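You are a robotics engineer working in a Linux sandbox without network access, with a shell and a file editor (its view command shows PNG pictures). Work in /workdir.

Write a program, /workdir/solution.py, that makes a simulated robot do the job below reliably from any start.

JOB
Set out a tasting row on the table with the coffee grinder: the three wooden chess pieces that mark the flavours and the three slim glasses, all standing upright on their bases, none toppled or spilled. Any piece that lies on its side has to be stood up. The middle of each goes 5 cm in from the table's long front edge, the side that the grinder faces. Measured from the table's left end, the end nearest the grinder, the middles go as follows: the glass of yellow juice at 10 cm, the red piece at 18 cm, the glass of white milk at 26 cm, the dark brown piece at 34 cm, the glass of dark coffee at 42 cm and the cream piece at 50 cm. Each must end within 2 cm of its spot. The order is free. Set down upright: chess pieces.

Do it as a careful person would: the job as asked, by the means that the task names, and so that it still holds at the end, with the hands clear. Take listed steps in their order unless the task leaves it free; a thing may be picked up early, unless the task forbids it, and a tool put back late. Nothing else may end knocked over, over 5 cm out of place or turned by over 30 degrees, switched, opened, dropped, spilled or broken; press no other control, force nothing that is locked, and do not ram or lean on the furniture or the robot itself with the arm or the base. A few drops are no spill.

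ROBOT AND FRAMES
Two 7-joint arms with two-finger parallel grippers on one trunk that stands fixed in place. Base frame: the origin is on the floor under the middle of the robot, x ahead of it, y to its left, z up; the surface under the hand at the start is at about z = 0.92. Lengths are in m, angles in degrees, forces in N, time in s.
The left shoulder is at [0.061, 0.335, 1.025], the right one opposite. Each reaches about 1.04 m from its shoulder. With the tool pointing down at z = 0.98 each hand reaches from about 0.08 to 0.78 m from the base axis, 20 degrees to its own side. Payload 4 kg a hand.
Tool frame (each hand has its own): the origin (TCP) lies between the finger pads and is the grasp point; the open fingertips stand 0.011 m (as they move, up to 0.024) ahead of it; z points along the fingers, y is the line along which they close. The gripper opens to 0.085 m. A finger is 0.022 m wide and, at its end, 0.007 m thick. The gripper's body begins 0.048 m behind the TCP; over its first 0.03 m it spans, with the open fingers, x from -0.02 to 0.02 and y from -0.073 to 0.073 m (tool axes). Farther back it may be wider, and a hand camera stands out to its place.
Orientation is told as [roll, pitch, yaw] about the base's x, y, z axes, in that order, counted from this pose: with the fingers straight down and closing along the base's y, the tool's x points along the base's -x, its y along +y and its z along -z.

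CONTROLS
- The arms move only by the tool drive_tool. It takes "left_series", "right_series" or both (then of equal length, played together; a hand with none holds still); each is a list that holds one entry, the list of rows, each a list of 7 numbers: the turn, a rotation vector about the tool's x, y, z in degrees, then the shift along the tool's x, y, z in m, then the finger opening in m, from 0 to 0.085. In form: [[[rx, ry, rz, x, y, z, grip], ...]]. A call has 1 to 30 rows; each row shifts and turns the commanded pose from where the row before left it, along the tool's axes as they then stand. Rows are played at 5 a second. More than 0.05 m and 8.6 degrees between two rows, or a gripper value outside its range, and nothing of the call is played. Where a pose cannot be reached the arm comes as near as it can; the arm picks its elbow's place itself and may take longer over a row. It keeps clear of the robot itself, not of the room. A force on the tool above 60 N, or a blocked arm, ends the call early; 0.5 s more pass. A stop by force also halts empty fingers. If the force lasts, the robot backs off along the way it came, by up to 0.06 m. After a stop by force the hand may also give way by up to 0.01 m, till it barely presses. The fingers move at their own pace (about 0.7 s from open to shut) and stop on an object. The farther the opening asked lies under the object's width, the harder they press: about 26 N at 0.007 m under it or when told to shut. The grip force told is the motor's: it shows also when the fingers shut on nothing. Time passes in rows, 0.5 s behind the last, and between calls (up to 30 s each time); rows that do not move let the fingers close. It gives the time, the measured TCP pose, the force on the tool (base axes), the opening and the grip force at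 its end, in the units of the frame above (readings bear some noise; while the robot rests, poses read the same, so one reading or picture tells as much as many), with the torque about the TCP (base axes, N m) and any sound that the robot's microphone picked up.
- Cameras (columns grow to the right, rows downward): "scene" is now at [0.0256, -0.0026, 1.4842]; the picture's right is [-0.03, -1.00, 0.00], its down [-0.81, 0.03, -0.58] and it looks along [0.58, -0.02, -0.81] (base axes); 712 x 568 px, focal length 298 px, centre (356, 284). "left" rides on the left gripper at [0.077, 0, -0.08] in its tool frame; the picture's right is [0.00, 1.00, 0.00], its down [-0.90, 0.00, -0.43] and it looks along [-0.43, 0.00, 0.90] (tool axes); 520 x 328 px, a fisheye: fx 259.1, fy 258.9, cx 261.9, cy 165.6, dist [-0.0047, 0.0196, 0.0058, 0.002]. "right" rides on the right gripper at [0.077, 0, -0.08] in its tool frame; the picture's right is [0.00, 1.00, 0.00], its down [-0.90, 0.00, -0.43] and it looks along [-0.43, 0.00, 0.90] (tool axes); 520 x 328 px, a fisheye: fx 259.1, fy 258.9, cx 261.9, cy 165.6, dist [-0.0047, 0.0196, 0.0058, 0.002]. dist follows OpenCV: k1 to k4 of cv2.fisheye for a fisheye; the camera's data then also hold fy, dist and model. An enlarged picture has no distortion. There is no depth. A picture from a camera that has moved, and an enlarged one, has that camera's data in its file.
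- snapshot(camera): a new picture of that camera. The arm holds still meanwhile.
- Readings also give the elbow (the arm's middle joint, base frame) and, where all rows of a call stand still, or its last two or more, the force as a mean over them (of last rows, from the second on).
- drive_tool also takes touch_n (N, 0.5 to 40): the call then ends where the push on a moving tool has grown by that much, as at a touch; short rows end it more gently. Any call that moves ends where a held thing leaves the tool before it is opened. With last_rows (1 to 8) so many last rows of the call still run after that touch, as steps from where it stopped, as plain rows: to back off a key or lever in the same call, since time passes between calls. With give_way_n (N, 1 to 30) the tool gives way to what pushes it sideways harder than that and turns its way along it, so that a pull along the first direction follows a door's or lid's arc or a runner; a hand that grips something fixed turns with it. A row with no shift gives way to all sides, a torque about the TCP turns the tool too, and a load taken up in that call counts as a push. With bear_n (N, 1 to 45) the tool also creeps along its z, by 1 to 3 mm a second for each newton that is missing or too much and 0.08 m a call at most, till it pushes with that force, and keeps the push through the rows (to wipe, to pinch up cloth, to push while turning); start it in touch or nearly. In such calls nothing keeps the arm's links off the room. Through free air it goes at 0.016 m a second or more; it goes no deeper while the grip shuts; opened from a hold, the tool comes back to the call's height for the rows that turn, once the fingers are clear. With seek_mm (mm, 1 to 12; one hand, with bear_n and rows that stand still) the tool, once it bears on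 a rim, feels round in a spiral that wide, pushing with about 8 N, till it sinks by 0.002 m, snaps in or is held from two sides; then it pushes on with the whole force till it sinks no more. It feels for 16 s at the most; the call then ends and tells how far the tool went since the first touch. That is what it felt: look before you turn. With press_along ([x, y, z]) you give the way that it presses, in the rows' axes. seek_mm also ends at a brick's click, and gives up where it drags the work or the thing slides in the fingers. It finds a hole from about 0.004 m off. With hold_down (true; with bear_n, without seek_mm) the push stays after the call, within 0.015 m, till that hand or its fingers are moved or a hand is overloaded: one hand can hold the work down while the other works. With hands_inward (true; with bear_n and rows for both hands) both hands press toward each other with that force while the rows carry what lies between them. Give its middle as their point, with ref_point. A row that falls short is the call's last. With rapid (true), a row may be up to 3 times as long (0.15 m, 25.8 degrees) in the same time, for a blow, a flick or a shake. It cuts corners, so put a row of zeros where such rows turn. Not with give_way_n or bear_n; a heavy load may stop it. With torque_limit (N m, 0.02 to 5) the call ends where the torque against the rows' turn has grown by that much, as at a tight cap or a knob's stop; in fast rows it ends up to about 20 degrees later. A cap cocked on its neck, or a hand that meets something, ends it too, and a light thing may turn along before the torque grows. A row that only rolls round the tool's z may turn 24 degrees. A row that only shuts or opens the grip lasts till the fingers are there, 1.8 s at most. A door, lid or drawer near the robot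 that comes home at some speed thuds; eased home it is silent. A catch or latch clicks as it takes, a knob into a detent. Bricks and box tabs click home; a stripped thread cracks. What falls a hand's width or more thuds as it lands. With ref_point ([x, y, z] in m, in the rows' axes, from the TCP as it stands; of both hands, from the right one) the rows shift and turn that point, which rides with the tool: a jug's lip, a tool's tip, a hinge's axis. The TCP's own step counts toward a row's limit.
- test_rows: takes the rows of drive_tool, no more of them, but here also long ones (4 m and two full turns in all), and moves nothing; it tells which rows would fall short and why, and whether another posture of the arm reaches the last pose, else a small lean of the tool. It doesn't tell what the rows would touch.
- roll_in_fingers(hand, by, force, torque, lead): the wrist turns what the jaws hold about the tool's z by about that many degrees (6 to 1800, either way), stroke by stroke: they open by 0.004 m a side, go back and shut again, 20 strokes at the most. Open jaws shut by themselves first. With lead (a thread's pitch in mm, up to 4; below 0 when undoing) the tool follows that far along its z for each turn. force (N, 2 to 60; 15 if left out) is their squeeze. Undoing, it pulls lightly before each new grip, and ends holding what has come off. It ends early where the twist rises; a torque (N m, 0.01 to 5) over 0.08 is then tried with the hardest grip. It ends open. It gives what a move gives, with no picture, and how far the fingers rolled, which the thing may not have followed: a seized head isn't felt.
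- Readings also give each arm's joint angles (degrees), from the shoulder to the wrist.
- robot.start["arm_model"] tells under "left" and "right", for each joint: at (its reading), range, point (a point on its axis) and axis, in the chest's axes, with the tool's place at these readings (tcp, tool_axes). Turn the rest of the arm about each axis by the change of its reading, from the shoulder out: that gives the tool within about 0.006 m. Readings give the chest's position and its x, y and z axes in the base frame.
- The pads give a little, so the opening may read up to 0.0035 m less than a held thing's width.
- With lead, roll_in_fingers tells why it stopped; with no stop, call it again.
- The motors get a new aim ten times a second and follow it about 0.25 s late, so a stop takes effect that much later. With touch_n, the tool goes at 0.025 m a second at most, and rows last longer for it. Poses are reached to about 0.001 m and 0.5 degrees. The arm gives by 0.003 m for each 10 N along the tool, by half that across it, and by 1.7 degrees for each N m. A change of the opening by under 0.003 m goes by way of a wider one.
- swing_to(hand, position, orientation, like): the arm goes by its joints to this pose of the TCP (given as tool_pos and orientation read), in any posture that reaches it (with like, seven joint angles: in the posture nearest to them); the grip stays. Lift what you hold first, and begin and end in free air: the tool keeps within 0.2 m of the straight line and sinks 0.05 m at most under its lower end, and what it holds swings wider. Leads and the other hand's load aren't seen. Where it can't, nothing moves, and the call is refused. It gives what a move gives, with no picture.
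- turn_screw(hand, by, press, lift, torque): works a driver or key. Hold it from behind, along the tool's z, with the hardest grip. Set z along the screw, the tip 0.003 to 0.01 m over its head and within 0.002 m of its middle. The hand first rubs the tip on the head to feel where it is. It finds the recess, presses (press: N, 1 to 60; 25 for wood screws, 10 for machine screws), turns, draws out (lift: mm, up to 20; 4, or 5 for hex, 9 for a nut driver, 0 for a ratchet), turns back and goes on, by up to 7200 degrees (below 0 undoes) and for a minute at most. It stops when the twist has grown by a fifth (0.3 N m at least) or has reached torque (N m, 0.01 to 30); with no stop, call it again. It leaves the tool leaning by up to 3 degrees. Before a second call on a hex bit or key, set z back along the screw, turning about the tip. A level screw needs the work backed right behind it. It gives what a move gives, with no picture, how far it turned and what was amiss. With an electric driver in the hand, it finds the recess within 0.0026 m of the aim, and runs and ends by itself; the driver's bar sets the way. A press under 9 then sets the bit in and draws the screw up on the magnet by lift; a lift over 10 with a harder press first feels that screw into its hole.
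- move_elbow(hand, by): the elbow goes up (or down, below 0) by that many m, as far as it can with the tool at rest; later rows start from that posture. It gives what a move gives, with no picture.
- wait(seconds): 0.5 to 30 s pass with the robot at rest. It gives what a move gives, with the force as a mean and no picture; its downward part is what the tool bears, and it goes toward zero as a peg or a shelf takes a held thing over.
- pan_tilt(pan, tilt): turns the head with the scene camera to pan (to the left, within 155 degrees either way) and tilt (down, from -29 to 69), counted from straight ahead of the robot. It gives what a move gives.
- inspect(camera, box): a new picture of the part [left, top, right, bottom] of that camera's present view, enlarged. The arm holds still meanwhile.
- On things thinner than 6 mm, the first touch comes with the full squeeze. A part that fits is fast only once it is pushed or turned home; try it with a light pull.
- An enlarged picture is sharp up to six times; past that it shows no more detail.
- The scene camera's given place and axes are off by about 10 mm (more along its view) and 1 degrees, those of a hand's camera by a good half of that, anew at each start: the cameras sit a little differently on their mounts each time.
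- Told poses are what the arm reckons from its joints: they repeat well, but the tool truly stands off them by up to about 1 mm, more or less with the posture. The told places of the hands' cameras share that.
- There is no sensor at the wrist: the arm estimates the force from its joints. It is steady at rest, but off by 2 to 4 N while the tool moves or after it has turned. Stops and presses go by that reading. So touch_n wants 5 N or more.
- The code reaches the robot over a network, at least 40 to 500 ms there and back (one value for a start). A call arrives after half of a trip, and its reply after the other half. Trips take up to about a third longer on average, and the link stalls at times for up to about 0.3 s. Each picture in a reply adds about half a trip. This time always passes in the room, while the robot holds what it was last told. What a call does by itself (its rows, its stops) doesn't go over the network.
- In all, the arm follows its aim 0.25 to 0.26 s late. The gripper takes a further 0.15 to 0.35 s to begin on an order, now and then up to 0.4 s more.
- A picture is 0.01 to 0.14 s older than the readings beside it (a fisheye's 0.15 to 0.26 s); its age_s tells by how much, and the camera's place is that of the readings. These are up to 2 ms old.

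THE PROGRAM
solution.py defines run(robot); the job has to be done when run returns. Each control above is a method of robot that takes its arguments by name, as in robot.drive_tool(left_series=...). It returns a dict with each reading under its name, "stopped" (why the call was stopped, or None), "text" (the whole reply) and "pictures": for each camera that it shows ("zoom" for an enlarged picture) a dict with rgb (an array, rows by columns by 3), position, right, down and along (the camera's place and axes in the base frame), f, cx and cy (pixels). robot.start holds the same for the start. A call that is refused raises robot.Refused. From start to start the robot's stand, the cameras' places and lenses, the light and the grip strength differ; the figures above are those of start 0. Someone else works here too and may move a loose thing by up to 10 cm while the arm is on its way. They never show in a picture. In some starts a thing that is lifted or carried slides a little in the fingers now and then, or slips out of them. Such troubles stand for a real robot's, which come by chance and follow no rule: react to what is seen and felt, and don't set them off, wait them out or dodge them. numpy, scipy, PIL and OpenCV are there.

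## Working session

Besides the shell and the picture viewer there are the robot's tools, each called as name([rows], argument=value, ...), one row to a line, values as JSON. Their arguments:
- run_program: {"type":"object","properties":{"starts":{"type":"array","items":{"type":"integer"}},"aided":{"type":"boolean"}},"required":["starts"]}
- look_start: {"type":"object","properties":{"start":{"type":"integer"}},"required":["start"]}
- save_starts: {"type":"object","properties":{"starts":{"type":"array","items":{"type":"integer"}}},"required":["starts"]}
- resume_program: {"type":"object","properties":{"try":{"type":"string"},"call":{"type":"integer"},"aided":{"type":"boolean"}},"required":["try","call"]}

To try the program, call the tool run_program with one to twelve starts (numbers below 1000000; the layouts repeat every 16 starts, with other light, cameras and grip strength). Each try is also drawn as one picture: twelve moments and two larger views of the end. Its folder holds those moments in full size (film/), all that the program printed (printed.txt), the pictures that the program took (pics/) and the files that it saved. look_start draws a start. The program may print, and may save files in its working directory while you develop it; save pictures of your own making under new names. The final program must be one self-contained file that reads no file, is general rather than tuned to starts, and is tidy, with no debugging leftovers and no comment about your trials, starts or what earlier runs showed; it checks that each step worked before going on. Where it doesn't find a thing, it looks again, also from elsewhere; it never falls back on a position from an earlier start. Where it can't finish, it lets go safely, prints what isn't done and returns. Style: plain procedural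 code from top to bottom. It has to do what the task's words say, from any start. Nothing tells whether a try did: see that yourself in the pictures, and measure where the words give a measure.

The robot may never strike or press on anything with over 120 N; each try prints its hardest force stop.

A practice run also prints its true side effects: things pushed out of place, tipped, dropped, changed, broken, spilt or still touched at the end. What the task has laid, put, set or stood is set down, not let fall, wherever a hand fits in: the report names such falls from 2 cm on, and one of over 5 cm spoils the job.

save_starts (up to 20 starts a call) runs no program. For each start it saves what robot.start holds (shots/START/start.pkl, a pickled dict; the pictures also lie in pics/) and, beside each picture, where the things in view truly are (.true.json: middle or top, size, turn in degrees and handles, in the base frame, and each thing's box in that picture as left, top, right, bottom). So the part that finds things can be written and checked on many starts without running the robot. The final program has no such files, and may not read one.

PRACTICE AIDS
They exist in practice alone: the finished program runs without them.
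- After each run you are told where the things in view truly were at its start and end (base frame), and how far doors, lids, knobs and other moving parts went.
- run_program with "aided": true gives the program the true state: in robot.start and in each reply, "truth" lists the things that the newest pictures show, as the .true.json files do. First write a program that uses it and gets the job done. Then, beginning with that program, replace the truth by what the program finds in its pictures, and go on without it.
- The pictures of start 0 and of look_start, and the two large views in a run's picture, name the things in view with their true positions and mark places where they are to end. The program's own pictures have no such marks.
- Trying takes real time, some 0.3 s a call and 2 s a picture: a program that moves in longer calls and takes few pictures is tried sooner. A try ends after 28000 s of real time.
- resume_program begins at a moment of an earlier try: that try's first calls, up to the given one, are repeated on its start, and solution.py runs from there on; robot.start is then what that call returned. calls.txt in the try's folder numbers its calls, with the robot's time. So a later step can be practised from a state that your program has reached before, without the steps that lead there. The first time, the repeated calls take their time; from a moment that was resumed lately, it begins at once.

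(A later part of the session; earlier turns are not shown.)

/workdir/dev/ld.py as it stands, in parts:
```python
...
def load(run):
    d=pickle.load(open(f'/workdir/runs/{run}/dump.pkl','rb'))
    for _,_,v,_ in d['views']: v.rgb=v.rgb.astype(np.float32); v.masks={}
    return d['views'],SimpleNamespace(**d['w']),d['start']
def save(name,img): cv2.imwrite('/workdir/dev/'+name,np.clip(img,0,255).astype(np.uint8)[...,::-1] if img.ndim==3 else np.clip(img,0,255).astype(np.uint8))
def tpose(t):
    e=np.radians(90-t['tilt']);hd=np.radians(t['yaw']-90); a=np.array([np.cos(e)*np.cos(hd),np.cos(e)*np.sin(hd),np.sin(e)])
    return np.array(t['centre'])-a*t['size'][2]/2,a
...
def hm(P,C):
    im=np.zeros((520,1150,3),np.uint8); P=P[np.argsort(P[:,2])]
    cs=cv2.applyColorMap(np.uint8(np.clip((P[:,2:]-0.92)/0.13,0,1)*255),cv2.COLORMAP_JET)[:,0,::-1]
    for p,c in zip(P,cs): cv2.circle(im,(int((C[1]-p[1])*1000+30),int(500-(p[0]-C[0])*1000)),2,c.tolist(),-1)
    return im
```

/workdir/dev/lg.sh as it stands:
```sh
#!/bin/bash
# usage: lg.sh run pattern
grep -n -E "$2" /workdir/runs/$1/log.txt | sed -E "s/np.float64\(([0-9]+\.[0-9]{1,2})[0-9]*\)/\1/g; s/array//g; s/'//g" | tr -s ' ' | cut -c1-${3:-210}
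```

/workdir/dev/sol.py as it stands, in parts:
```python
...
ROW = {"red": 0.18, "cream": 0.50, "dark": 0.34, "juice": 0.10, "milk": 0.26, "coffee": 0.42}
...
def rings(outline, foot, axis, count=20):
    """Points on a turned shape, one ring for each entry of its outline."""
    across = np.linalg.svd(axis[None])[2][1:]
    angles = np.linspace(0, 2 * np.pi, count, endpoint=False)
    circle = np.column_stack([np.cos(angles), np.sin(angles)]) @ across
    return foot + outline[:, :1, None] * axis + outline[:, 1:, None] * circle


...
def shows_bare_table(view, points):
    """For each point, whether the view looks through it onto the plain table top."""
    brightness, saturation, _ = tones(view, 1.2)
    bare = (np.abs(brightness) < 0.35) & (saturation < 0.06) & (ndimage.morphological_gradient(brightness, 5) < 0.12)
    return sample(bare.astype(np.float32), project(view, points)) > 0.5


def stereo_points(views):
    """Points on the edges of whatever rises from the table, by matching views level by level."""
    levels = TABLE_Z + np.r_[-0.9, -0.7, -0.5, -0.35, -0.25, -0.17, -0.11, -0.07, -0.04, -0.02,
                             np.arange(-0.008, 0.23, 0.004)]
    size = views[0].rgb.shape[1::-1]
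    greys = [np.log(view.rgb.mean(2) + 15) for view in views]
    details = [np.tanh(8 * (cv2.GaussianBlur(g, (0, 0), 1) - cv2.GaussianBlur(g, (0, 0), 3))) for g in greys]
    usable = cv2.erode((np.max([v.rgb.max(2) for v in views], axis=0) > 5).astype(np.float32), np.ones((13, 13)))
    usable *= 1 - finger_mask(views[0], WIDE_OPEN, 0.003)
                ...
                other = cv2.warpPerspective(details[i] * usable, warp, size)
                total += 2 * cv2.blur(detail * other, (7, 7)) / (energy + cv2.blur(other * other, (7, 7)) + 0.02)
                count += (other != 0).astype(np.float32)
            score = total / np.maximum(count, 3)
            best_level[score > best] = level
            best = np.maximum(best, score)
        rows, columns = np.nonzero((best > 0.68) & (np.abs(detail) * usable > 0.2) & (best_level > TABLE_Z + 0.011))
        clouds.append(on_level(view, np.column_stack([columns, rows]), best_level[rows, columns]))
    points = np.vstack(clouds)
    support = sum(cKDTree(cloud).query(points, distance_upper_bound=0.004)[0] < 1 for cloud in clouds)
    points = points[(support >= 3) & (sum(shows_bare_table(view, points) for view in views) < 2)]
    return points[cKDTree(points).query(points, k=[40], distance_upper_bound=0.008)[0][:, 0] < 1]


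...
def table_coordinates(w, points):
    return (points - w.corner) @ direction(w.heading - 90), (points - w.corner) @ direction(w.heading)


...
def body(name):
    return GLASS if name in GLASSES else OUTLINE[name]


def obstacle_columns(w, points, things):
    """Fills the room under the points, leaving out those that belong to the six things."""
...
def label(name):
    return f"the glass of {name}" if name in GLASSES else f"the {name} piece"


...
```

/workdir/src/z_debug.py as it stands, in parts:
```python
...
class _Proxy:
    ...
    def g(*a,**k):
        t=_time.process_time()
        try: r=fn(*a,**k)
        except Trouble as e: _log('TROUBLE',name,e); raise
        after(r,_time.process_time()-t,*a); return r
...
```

View /workdir/dev/o.png

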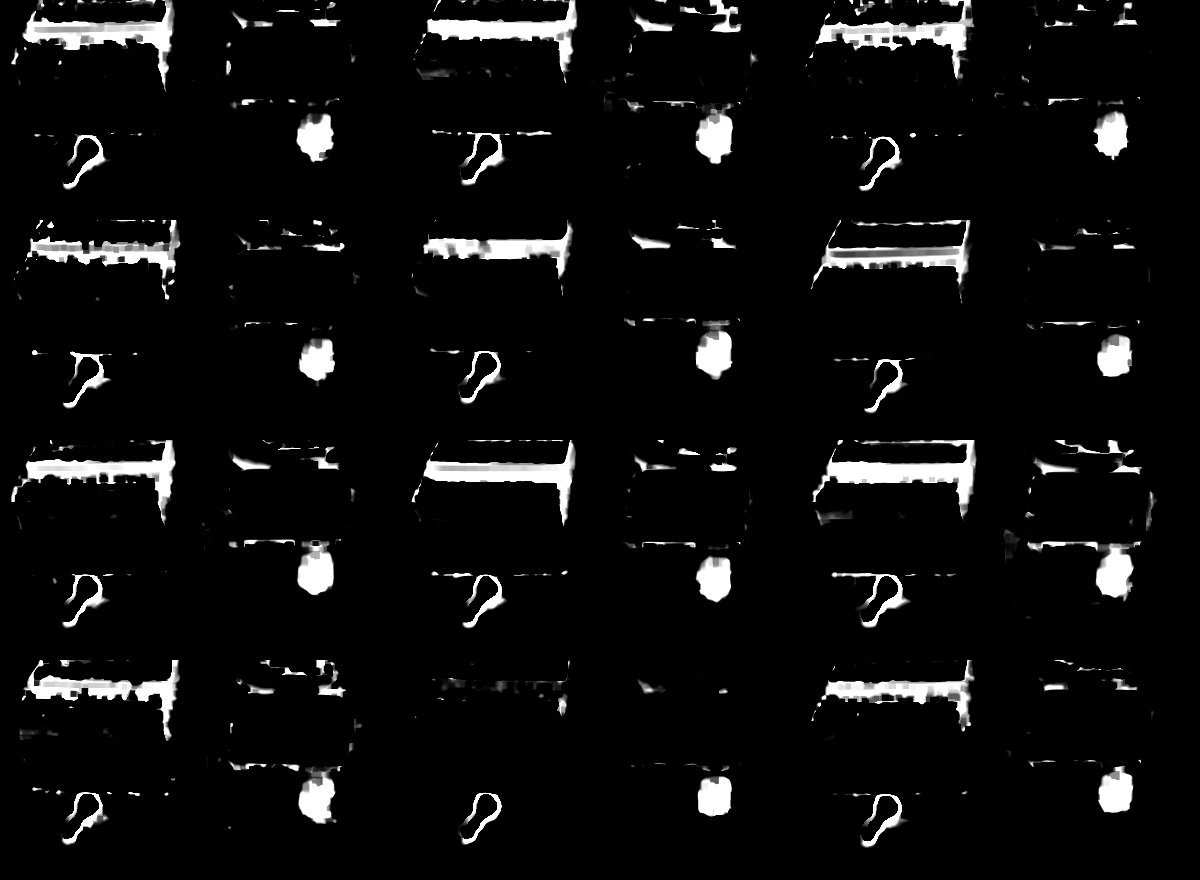

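```bash
cd /workdir && cat > dev/a13.py <<'E'
from ld import *
import sol,inspect,os
src=inspect.getsource(sol.stereo_points).split("    points = np.vstack(clouds)")[0]+"    return clouds\n"
exec(src.replace('stereo_points','clouds_of'),sol.__dict__)
for r in sys.argv[1:]:
    V,w,st=load(r)
    pickle.dump([sol.clouds_of([v[2] for v in V[a:a+9]]) for a in(3,12)],open(f'runs/{r}/clouds.pkl','wb'))
E
time python3 dev/a13.py 010_start7 010_start32 010_start34
cat > dev/a14.py <<'E'
from ld import *
from scipy.sparse.csgraph import connected_components
ims=[]
for r in sys.argv[1:]:
    V,w,st=load(r); T=V[0][3]; th=[(n,tpose(T[n])) for n in ROW]
    out=[[],[]]
    for a,clouds in zip((3,12),pickle.load(open(f'runs/{r}/clouds.pkl','rb'))):
        views=[v[2] for v in V[a:a+9]]
        P=np.vstack(clouds)
        S=np.array([cKDTree(c).query(P,distance_upper_bound=0.004)[0]<1 for c in clouds])
        bare=sum(shows_bare_table(v,P) for v in views)
        st=S.reshape(3,3,-1).any(0).sum(0)
        for k,m in enumerate([(S.sum(0)>=3)&(bare<2)&(st>=2),(S.sum(0)>=3)&(bare<1)]):
            Q=P[m]; out[k].append(Q[cKDTree(Q).query(Q,k=[40],distance_upper_bound=0.008)[0][:,0]<1])
    row=[]
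    for o in out:
        O=obstacle_columns(w,np.vstack(o),th)
        row.append(cv2.resize(hm(np.vstack([O]+[rings(body(n),*p).reshape(-1,3) for n,p in th]),w.corner),None,fx=.6,fy=.6,interpolation=cv2.INTER_AREA))
    ims.append(np.hstack(row))
save('o.png',np.vstack(ims))
E
python3 dev/a14.py 010_start7 010_start32 010_start34
```

```text
real	1m0.844s
user	1m17.676s
sys	0m8.895s
```

View /workdir/dev/o.png

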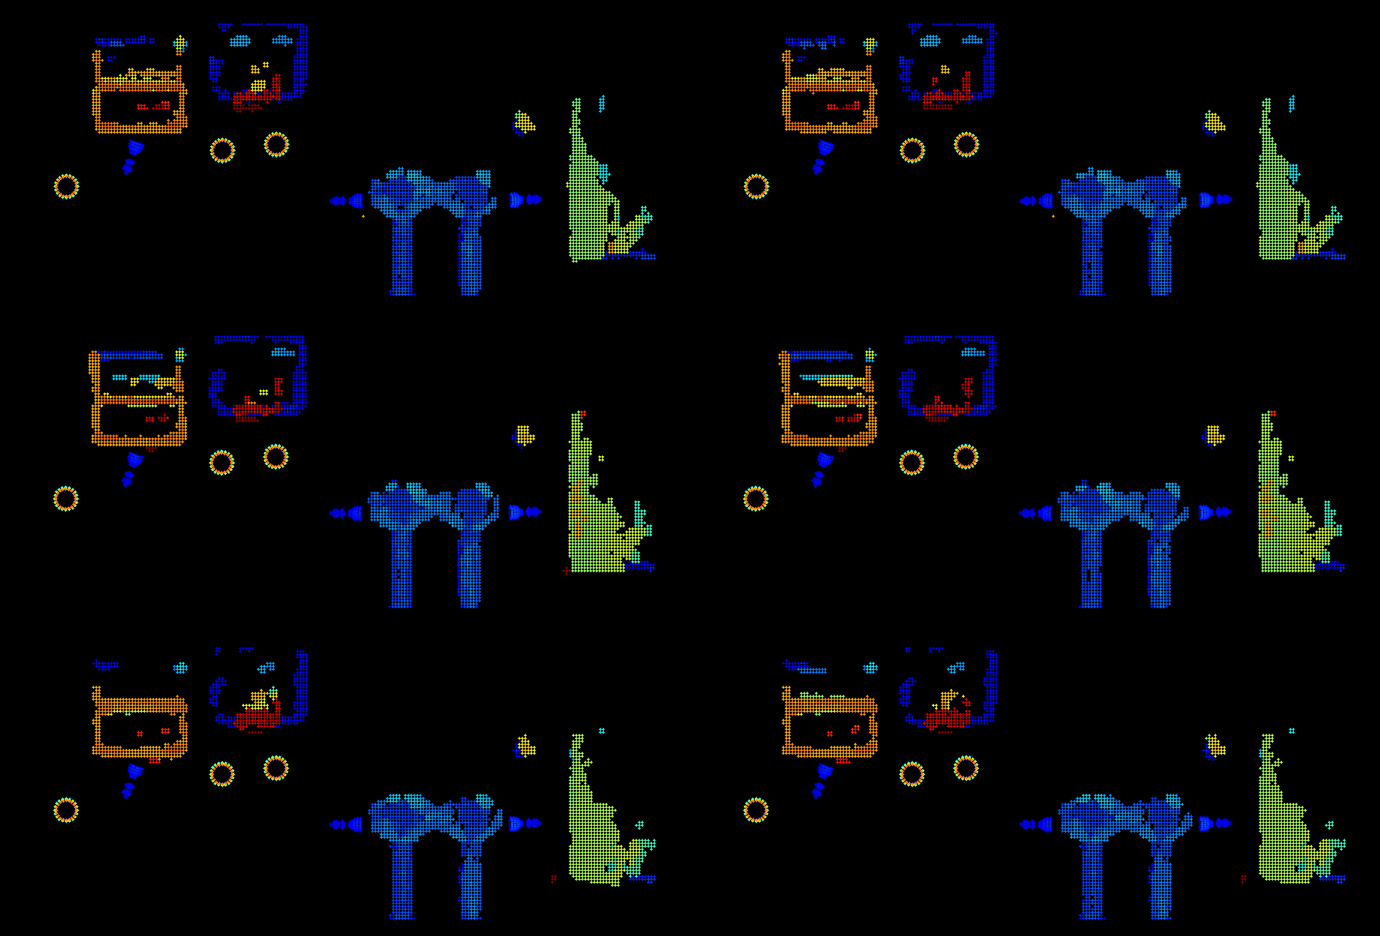

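```bash
cd /workdir && cat > dev/a15.py <<'E'
from ld import *
for r in sys.argv[1:]:
    V,w,st=load(r); P=w.points
    l,d=table_coordinates(w,P); P=P[(l>0)&(l<1)&(d>0)&(d<0.36)]
    c=((P-P.min(0))/0.005).astype(int); g=np.zeros(c.max(0)+1,bool); g[tuple(c.T)]=1
    L,n=ndimage.label(g,np.ones((3,3,3))); s=np.bincount(L.ravel()); lab=L[tuple(c.T)]
    print(r,' '.join(f"{s[i]}@({table_coordinates(w,P[lab==i].mean(0))[0]:.2f},{table_coordinates(w,P[lab==i].mean(0))[1]:.2f},{P[lab==i,2].max()-.92:.2f})" for i in np.argsort(-s)[1:]))
E
python3 dev/a15.py 010_start7 010_start32 010_start34; dev/lg.sh 010_start7 'CHOSEN|TROUBLE|turned|STOP|REFUSED' 190| head -24;  dev/lg.sh 010_start34 'CHOSEN|TROUBLE|turned|STOP|REFUSED' 190
```

```text
010_start7 2017@(0.69,0.14,0.04) 711@(0.95,0.15,0.08) 657@(0.21,0.32,0.10) 302@(0.34,0.25,0.05) 116@(0.40,0.34,0.12) 109@(0.42,0.34,0.02) 93@(0.83,0.17,0.03) 89@(0.56,0.17,0.02) 84@(0.43,0.25,0.03) 72@(0.08,0.19,0.05) 61@(0.84,0.29,0.08) 56@(0.19,0.24,0.02) 37@(0.84,0.29,0.02) 35@(0.98,0.08,0.03) 31@(0.78,0.20,0.04) 29@(0.98,0.21,0.05) 27@(0.39,0.32,0.13) 14@(0.40,0.36,0.08) 12@(0.97,0.33,0.04) 12@(0.24,0.32,0.11) 11@(0.06,0.19,0.10) 10@(0.93,0.11,0.04) 10@(0.42,0.27,0.05) 10@(0.99,0.09,0.09) 8@(0.44,0.25,0.10) 8@(0.21,0.32,0.12) 7@(0.24,0.32,0.12) 7@(1.00,0.09,0.08) 7@(0.07,0.18,0.02) 6@(0.94,0.07,0.04) 6@(0.42,0.27,0.10) 6@(0.13,0.29,0.03) 6@(0.84,0.31,0.06) 6@(0.39,0.34,0.10) 5@(1.00,0.14,0.05) 5@(1.00,0.11,0.05) 4@(0.58,0.14,0.09) 3@(0.67,0.16,0.01)
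010_start32 1941@(0.67,0.14,0.04) 769@(0.95,0.15,0.08) 600@(0.20,0.32,0.10) 314@(0.34,0.25,0.05) 145@(0.42,0.34,0.02) 113@(0.39,0.34,0.12) 105@(0.84,0.17,0.03) 86@(0.43,0.25,0.02) 83@(0.08,0.19,0.05) 71@(0.19,0.24,0.02) 62@(0.84,0.29,0.09) 47@(0.23,0.32,0.12) 36@(0.84,0.29,0.02) 32@(0.94,0.15,0.09) 30@(0.78,0.21,0.04) 28@(0.98,0.08,0.02) 23@(0.38,0.32,0.13) 19@(0.93,0.20,0.09) 18@(0.13,0.29,0.04) 15@(0.06,0.19,0.10) 13@(0.99,0.10,0.05) 13@(0.93,0.11,0.04) 10@(0.62,0.21,0.04) 10@(0.22,0.27,0.14) 10@(0.94,0.33,0.11) 9@(0.39,0.34,0.10) 8@(0.13,0.29,0.05) 8@(0.44,0.25,0.10) 6@(0.97,0.26,0.08) 6@(0.27,0.29,0.08) 4@(0.72,0.18,0.02) 4@(0.91,0.07,0.13) 1@(0.44,0.36,0.12)
010_start34 2073@(0.67,0.14,0.04) 793@(0.95,0.15,0.08) 495@(0.21,0.31,0.10) 195@(0.40,0.34,0.12) 182@(0.34,0.25,0.05) 102@(0.42,0.34,0.02) 100@(0.33,0.24,0.03) 98@(0.84,0.17,0.03) 83@(0.08,0.19,0.04) 71@(0.19,0.25,0.02) 64@(0.85,0.30,0.09) 45@(0.84,0.29,0.02) 39@(0.43,0.25,0.02) 36@(0.78,0.21,0.04) 34@(0.99,0.11,0.06) 23@(0.27,0.29,0.08) 19@(0.74,0.08,0.02) 18@(0.13,0.29,0.03) 10@(0.39,0.32,0.13) 10@(0.45,0.27,0.02) 9@(0.25,0.32,0.11) 9@(0.92,0.28,0.04) 9@(0.22,0.27,0.11) 6@(0.33,0.26,0.10) 6@(0.06,0.19,0.10) 5@(0.84,0.31,0.06) 5@(0.42,0.27,0.04) 4@(0.38,0.34,0.10) 4@(0.89,0.08,0.15) 3@(0.97,0.32,0.05) 3@(0.69,0.00,0.07) 2@(0.40,0.36,0.10) 2@(0.20,0.32,0.11) 2@(0.41,0.36,0.08) 2@(0.40,0.36,0.08) 1@(1.00,0.11,0.08) 1@(0.38,0.36,0.08)
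117:CHOSEN red 9s {cost: 2.66, hand: left, opening: 0.042, grasp: ([ 0.618 , 0.2461, 0.9478, -17.9411, 20. ]), release: ([ 0.4815, 0.2569, 0.9478, -32.9411, 20. ])}
142: # 109 183s drive l [0.4816, 0.2571, 0.9472] [0.0, 20.2, 147.2] g 0.012 q [ -7 13 -11 117 -13 34 39] STOP stopped in row 10 (left hand): the force on the tool changed by as much as 
164:CHOSEN red 0s {cost: 0.44, hand: left, opening: 0.042, grasp: ([ 0.4826, 0.2566, 0.9478, 146.4897, -20. ]), release: ([ 0.4257, 0.2424, 0.9564, 41.4897, 75. ])}
191: turned -18.0838923808752
194: # 138 232s drive l [0.4261, 0.2427, 0.9616] [-0.2, 57.3, -138.7] g 0.012 q [ 69 24 16 130 65 58 -147] STOP stopped in row 11 (left hand): the force on the tool changed by as much as 
215:CHOSEN cream 0s {cost: 0.42, hand: right, opening: 0.042, grasp: ([ 0.5548, -0.1036, 0.9478, 93.2618, -20. ]), release: ([ 0.4209, -0.0601, 0.9565, -11.7382, 75. ])}
243: turned -0.2874697969742783
244: # 166 286s drive r [0.4213, -0.0589, 0.9587] [-0.3, 75.3, 167.8] g 0.012 q [ 96 42 24 128 -96 -60 14] STOP stopped in row 9 (right hand): the force on the tool changed by as much as 
268:CHOSEN dark 0s {cost: 2.69, hand: right, opening: 0.042, grasp: ([ 0.5599, -0.4151, 0.9478, -98.0629, 20. ]), release: ([ 0.4901, 0.0918, 0.9478, -53.0629, 20. ])}
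295: # 194 342s drive r [0.4903, 0.0918, 0.9463] [-0.2, 20.3, 127.2] g 0.012 q [ 54 49 1 53 19 84 -110] STOP stopped in row 11 (right hand): the force on the tool changed by as much as
317:CHOSEN dark 0s {cost: 0.61, hand: left, opening: 0.042, grasp: ([ 0.4987, 0.0784, 0.9478, -52.2102, -20. ]), release: ([ 0.422 , 0.0879, 0.9565, 22.7898, 75. ])}
344: turned -0.2653473614598738
345: # 222 392s drive l [0.4215, 0.0883, 0.9571] [-0.7, 73.9, -158.3] g 0.012 q [ 95 43 26 123 71 61 -158] STOP stopped in row 10 (left hand): the force on the tool changed by as much as 
366:CHOSEN juice 0s {cost: 0.00, hand: left, opening: 0.072, grasp: ([ 0.5802, 0.3497, 0.986 , 0. , 20. ]), release: ([ 0.4408, 0.3358, 0.986 , 0. , 20. ])}
389: # 247 434s drive l [0.4422, 0.3362, 0.9861] [0.1, 20.1, 179.9] g 0.0368 q [ -4 2 -2 121 -1 38 2] STOP stopped in row 11 (left hand): the force on the tool changed by as much as 
410:CHOSEN milk 0s {cost: 0.64, hand: left, opening: 0.072, grasp: ([ 0.6414, 0.0891, 0.986 , -80. , 20. ]), release: ([ 0.4408, 0.1758, 0.986 , -5. , 20. ])}
435: # 272 474s drive l [0.4416, 0.1751, 0.9857] [-0.2, 20.0, 174.9] g 0.0365 q [ 32 6 5 116 11 40 -30] STOP stopped in row 10 (left hand): the force on the tool changed by as much as 
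457:CHOSEN coffee 0s {cost: 0.47, hand: left, opening: 0.072, grasp: ([ 0.6475, -0.0005, 0.986 , -20. , 20. ]), release: ([ 0.4408, 0.0158, 0.986 , -5. , 20. ])}
481: # 297 515s drive l [0.4416, 0.015, 0.9856] [-0.2, 20.1, 174.8] g 0.0355 q [ 55 19 10 100 14 48 -49] STOP stopped in row 10 (left hand): the force on the tool changed by as much as 
502:CHOSEN coffee 0s {cost: 0.46, hand: right, opening: 0.072, grasp: ([ 0.4243, -0.1699, 0.986 , 20. , 20. ]), release: ([ 0.4408, 0.0158, 0.986 , 5. , 20. ])}
515:TROUBLE move_thing it is not where it was last seen
532:CHOSEN coffee 0s {cost: 0.46, hand: right, opening: 0.072, grasp: ([ 0.4243, -0.1725, 0.986 , 20. , 20. ]), release: ([ 0.4408, 0.0158, 0.986 , 5. , 20. ])}
545:TROUBLE move_thing it is not where it was last seen
562:CHOSEN coffee 0s {cost: 0.47, hand: right, opening: 0.072, grasp: ([ 0.4246, -0.1687, 0.986 , 20. , 20. ]), release: ([ 0.4408, 0.0158, 0.986 , 5. , 20. ])}
138:CHOSEN red 14s {cost: 4.41, hand: left, opening: 0.042, grasp: ([ 0.6689, 0.2478, 0.9478, -18.2844, 20. ]), release: ([ 0.5311, 0.2562, 0.9478, -33.2844, 20. ])}
162: # 119 202s drive l [0.5313, 0.2557, 0.9466] [0.1, 20.3, 146.8] g 0.012 q [ -7 19 -12 108 -10 36 37] STOP stopped in row 11 (left hand): the force on the tool changed by as much as 
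184:CHOSEN red 0s {cost: 0.43, hand: left, opening: 0.042, grasp: ([ 0.5329, 0.2574, 0.9478, 147.2631, -20. ]), release: ([ 0.4755, 0.2415, 0.9564, 42.2631, 75. ])}
211: turned -0.19350227107729268
212: # 147 252s drive l [0.4758, 0.2416, 0.9577] [0.4, 74.8, -137.5] g 0.0124 q [ 78 44 31 127 73 57 -161] STOP stopped in row 10 (left hand): the force on the tool changed by as much as 
234:CHOSEN cream 0s {cost: 0.65, hand: right, opening: 0.042, grasp: ([ 0.6049, -0.1004, 0.9478, 91.9724, -20. ]), release: ([ 0.4706, -0.0603, 0.9565, -13.0276, 75. ])}
262: turned 3.1461320885339035
263: # 175 307s drive r [0.4705, -0.0595, 0.9582] [0.9, 75.0, 167.8] g 0.012 q [ 90 44 28 125 -92 -56 16] STOP stopped in row 9 (right hand): the force on the tool changed by as much as 
287:CHOSEN dark 0s {cost: 2.90, hand: right, opening: 0.042, grasp: ([ 0.6092, -0.417 , 0.9478, -99.1333, 20. ]), release: ([ 0.5397, 0.0511, 0.9478, -54.1333, 20. ])}
314: # 203 364s drive r [0.5393, 0.0514, 0.9474] [-0.2, 19.8, 125.6] g 0.012 q [ 51 49 6 53 15 82 -103] STOP stopped in row 11 (right hand): the force on the tool changed by as much as
336:CHOSEN dark 0s {cost: 0.86, hand: right, opening: 0.042, grasp: ([ 0.5477, 0.0411, 0.9478, -54.382 , -20. ]), release: ([ 0.4703, 0.0984, 0.9565, -9.382 , 75. ])}
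361: turned 0.17447006357583916
362: # 230 415s drive r [0.4703, 0.0985, 0.9582] [0.7, 74.9, 171.5] g 0.012 q [ 93 51 26 98 73 58 -142] STOP stopped in row 10 (right hand): the force on the tool changed by as much as
383:CHOSEN juice 0s {cost: 0.00, hand: left, opening: 0.072, grasp: ([ 0.6305, 0.3505, 0.986 , 0. , 20. ]), release: ([ 0.4904, 0.3351, 0.986 , 0. , 20. ])}
407: # 255 459s drive l [0.4901, 0.3352, 0.9863] [-0.2, 20.0, 180.0] g 0.0367 q [ -2 8 -1 114 0 38 1] STOP stopped in row 10 (left hand): the force on the tool changed by as much as 
428:CHOSEN milk 0s {cost: 0.82, hand: left, opening: 0.056, grasp: ([ 0.6921, 0.0922, 0.986 , 0. , 20. ]), release: ([ 0.4904, 0.1751, 0.986 , 0. , 20. ])}
452: # 280 501s drive l [0.4909, 0.1751, 0.9867] [0.0, 19.9, 179.7] g 0.0367 q [ 30 12 6 108 10 42 -31] STOP stopped in row 10 (left hand): the force on the tool changed by as much as 
473:CHOSEN coffee 0s {cost: 0.52, hand: left, opening: 0.072, grasp: ([ 0.7006, 0.0027, 0.986 , -40. , 20. ]), release: ([ 0.4904, 0.0151, 0.986 , -10. , 20. ])}
496: # 305 546s drive l [0.4915, 0.0149, 0.9857] [-0.2, 20.0, 170.1] g 0.0367 q [ 50 22 11 94 8 47 -35] STOP stopped in row 10 (left hand): the force on the tool changed by as much as 
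```

```bash
cd /workdir && sed -n '75,80p;175,200p' runs/010_start7/log.txt | cut -c1-200; grep 'test' runs/010_start34/log.txt | cut -c1-170 | awk '{$2="";print}' | sort | uniq -c | sort -rn | head
```

```text
   route 33 top 1.046 mid [  0.5219   0.2442   0.9795 102.0589  27.5   ]
  # 73 test left left hand would fall short: row 10, 11, 12 (row 10: joint 6 at its end (1 is at the shoulder); short by 0.012 m and 8.0 degrees; another posture of th
   route 30 top 1.046 mid [  0.5215   0.2424   0.9796 108.1894  28.7391]
  # 74 test left left hand would fall short: row 11, 12, 13 (row 11: joint 6 at its end (1 is at the shoulder); short by 0.023 m and 16.0 degrees; another posture of t
   route 28 top 1.046 mid [  0.5254   0.2413   0.9795 116.6304  27.9524]
  # 75 test left left hand would fall short: row 11, 12, 13 (row 11: joint 6 at its end (1 is at the shoulder); short by 0.023 m and 16.0 degrees; another posture of t
   fit red 1 0.91 [0.4946 0.2485 0.9285] hd 146 rise -5 err [ 2.6 -2.5  0.5] tilt 0
  # 126 210s drive l [0.4849, 0.2544, 0.9873] [-0.4, -20.0, -33.2] g 0.0424 q [  21    9   21  112  -21   44 -134] 
  # 128 inspect {'camera': 'left', 'box': [165, 62, 360, 257]}
   fit red 2 0.90 [0.4945 0.2487 0.9292] hd 147 rise -5 err [ 2.5 -2.3  1.2] tilt -0
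   fit red 1 0.91 [0.4945 0.2492 0.9292] hd 146 rise -5 err [ 2.5 -1.8  1.2] tilt -0
  # 129 214s drive l [0.4847, 0.2548, 0.9472] [-0.4, -20.0, -33.2] g 0.0424 q [  19   13   20  117  -26   37 -128] 
  # 130 216s drive l [0.4847, 0.2547, 0.9475] [0.1, -19.7, -33.8] g 0.012 q [  19   13   20  116  -25   37 -128] 
      * red [0.492, 0.251, 0.929] -125.0 95
   route 31 top 0.98 mid [ 0.4552  0.2486  0.979  93.8617 27.7049]
  # 131 217s drive l [0.4848, 0.2551, 0.96] [0.1, -19.7, -33.8] g 0.012 q [  20   12   20  115  -24   39 -130] 
      * red [0.492, 0.251, 0.942] -125.0 95
  # 132 221s drive l [0.4547, 0.2486, 0.9783] [0.0, 27.7, -86.1] g 0.012 q [  40   26   17   93   17   76 -124] 
      * red [0.454, 0.26, 0.955] -155.0 29
  # 133 225s drive l [0.426, 0.2424, 0.9689] [1.6, 74.9, -137.0] g 0.012 q [  77   38   18  132   70   67 -165] 
      * red [0.444, 0.259, 0.961] 153.0 18
  # 136 inspect {'camera': 'left', 'box': [152, 107, 373, 328]}
   turned -18.0838923808752
  # 137 229s drive l [0.4254, 0.2427, 0.9769] [-0.2, 57.2, -138.7] g 0.012 q [  69   22   16  129   64   60 -144] 
      * red [0.441, 0.257, 0.962] 154.0 1
  # 138 232s drive l [0.4261, 0.2427, 0.9616] [-0.2, 57.3, -138.7] g 0.012 q [  69   24   16  130   65   58 -147] STOP stopped in row 11 (left hand): the force on the tool changed by as much as 
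      * red [0.441, 0.257, 0.947] 154.0 0
  # 139 233s drive l [0.4262, 0.2427, 0.9616] [-0.2, 57.3, -138.7] g 0.0419 q [  69   24   16  130   65   58 -147] 
  # 140 235s drive l [0.3958, 0.2168, 1.0075] [-0.1, 57.2, -138.7] g 0.0419 q [  74   18   13  125   57   69 -140] 
MOVED red
  # 141 236s drive l [0.3958, 0.2171, 1.0797] [-0.1, 57.1, -138.7] g 0.0419 q [  74    9   12  118   54   79 -128] 
  # 142 239s drive l [0.4199, 0.2084, 1.1299] [0.4, 0.1, 160.4] g 0.0851 q [140 -22  97  83  22  94 -21] 
     10 #  test left left hand would fall short: row 13, 14, 15, 16, 17, 18 (row 13: joint 6 at its end (1 is at the shoulder); short by 0.008 m and 4.0 degrees; another p
      6 #  test left left hand would fall short: row 10, 11, 12, 13, 14 (row 10: joint 6 at its end (1 is at the shoulder); short by 0.022 m and 12.0 degrees; another post
      5 #  test left every row is in reach
      4 #  test left left hand would fall short: row 9, 10, 11, 12, 13 (row 9: joint 6 at its end (1 is at the shoulder); short by 0.008 m and 4.0 degrees; another posture
      3 #  test right every row is in reach
      2 #  test left left hand would fall short: row 9, 10, 11, 12, 13, 30 (row 9: joint 6 at its end (1 is at the shoulder); short by 0.008 m and 4.0 degrees; another pos
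      2 #  test left left hand would fall short: row 8, 9, 10, 11, 27, 28, 29, 30 (row 8: joint 6 at its end (1 is at the shoulder); short by 0.022 m and 12.0 degrees; ano
      2 #  test left left hand would fall short: row 8, 9, 10, 11 (row 8: joint 6 at its end (1 is at the shoulder); short by 0.022 m and 12.0 degrees; another posture of
      2 #  test left left hand would fall short: row 10, 11, 12, 13, 14 (row 10: joint 6 at its end (1 is at the shoulder); short by 0.008 m and 4.0 degrees; another postu
      2 #  test left left hand would fall short: row 10, 11, 12, 13 (row 10: joint 6 at its end (1 is at the shoulder); short by 0.022 m and 12.0 degrees; another posture
```

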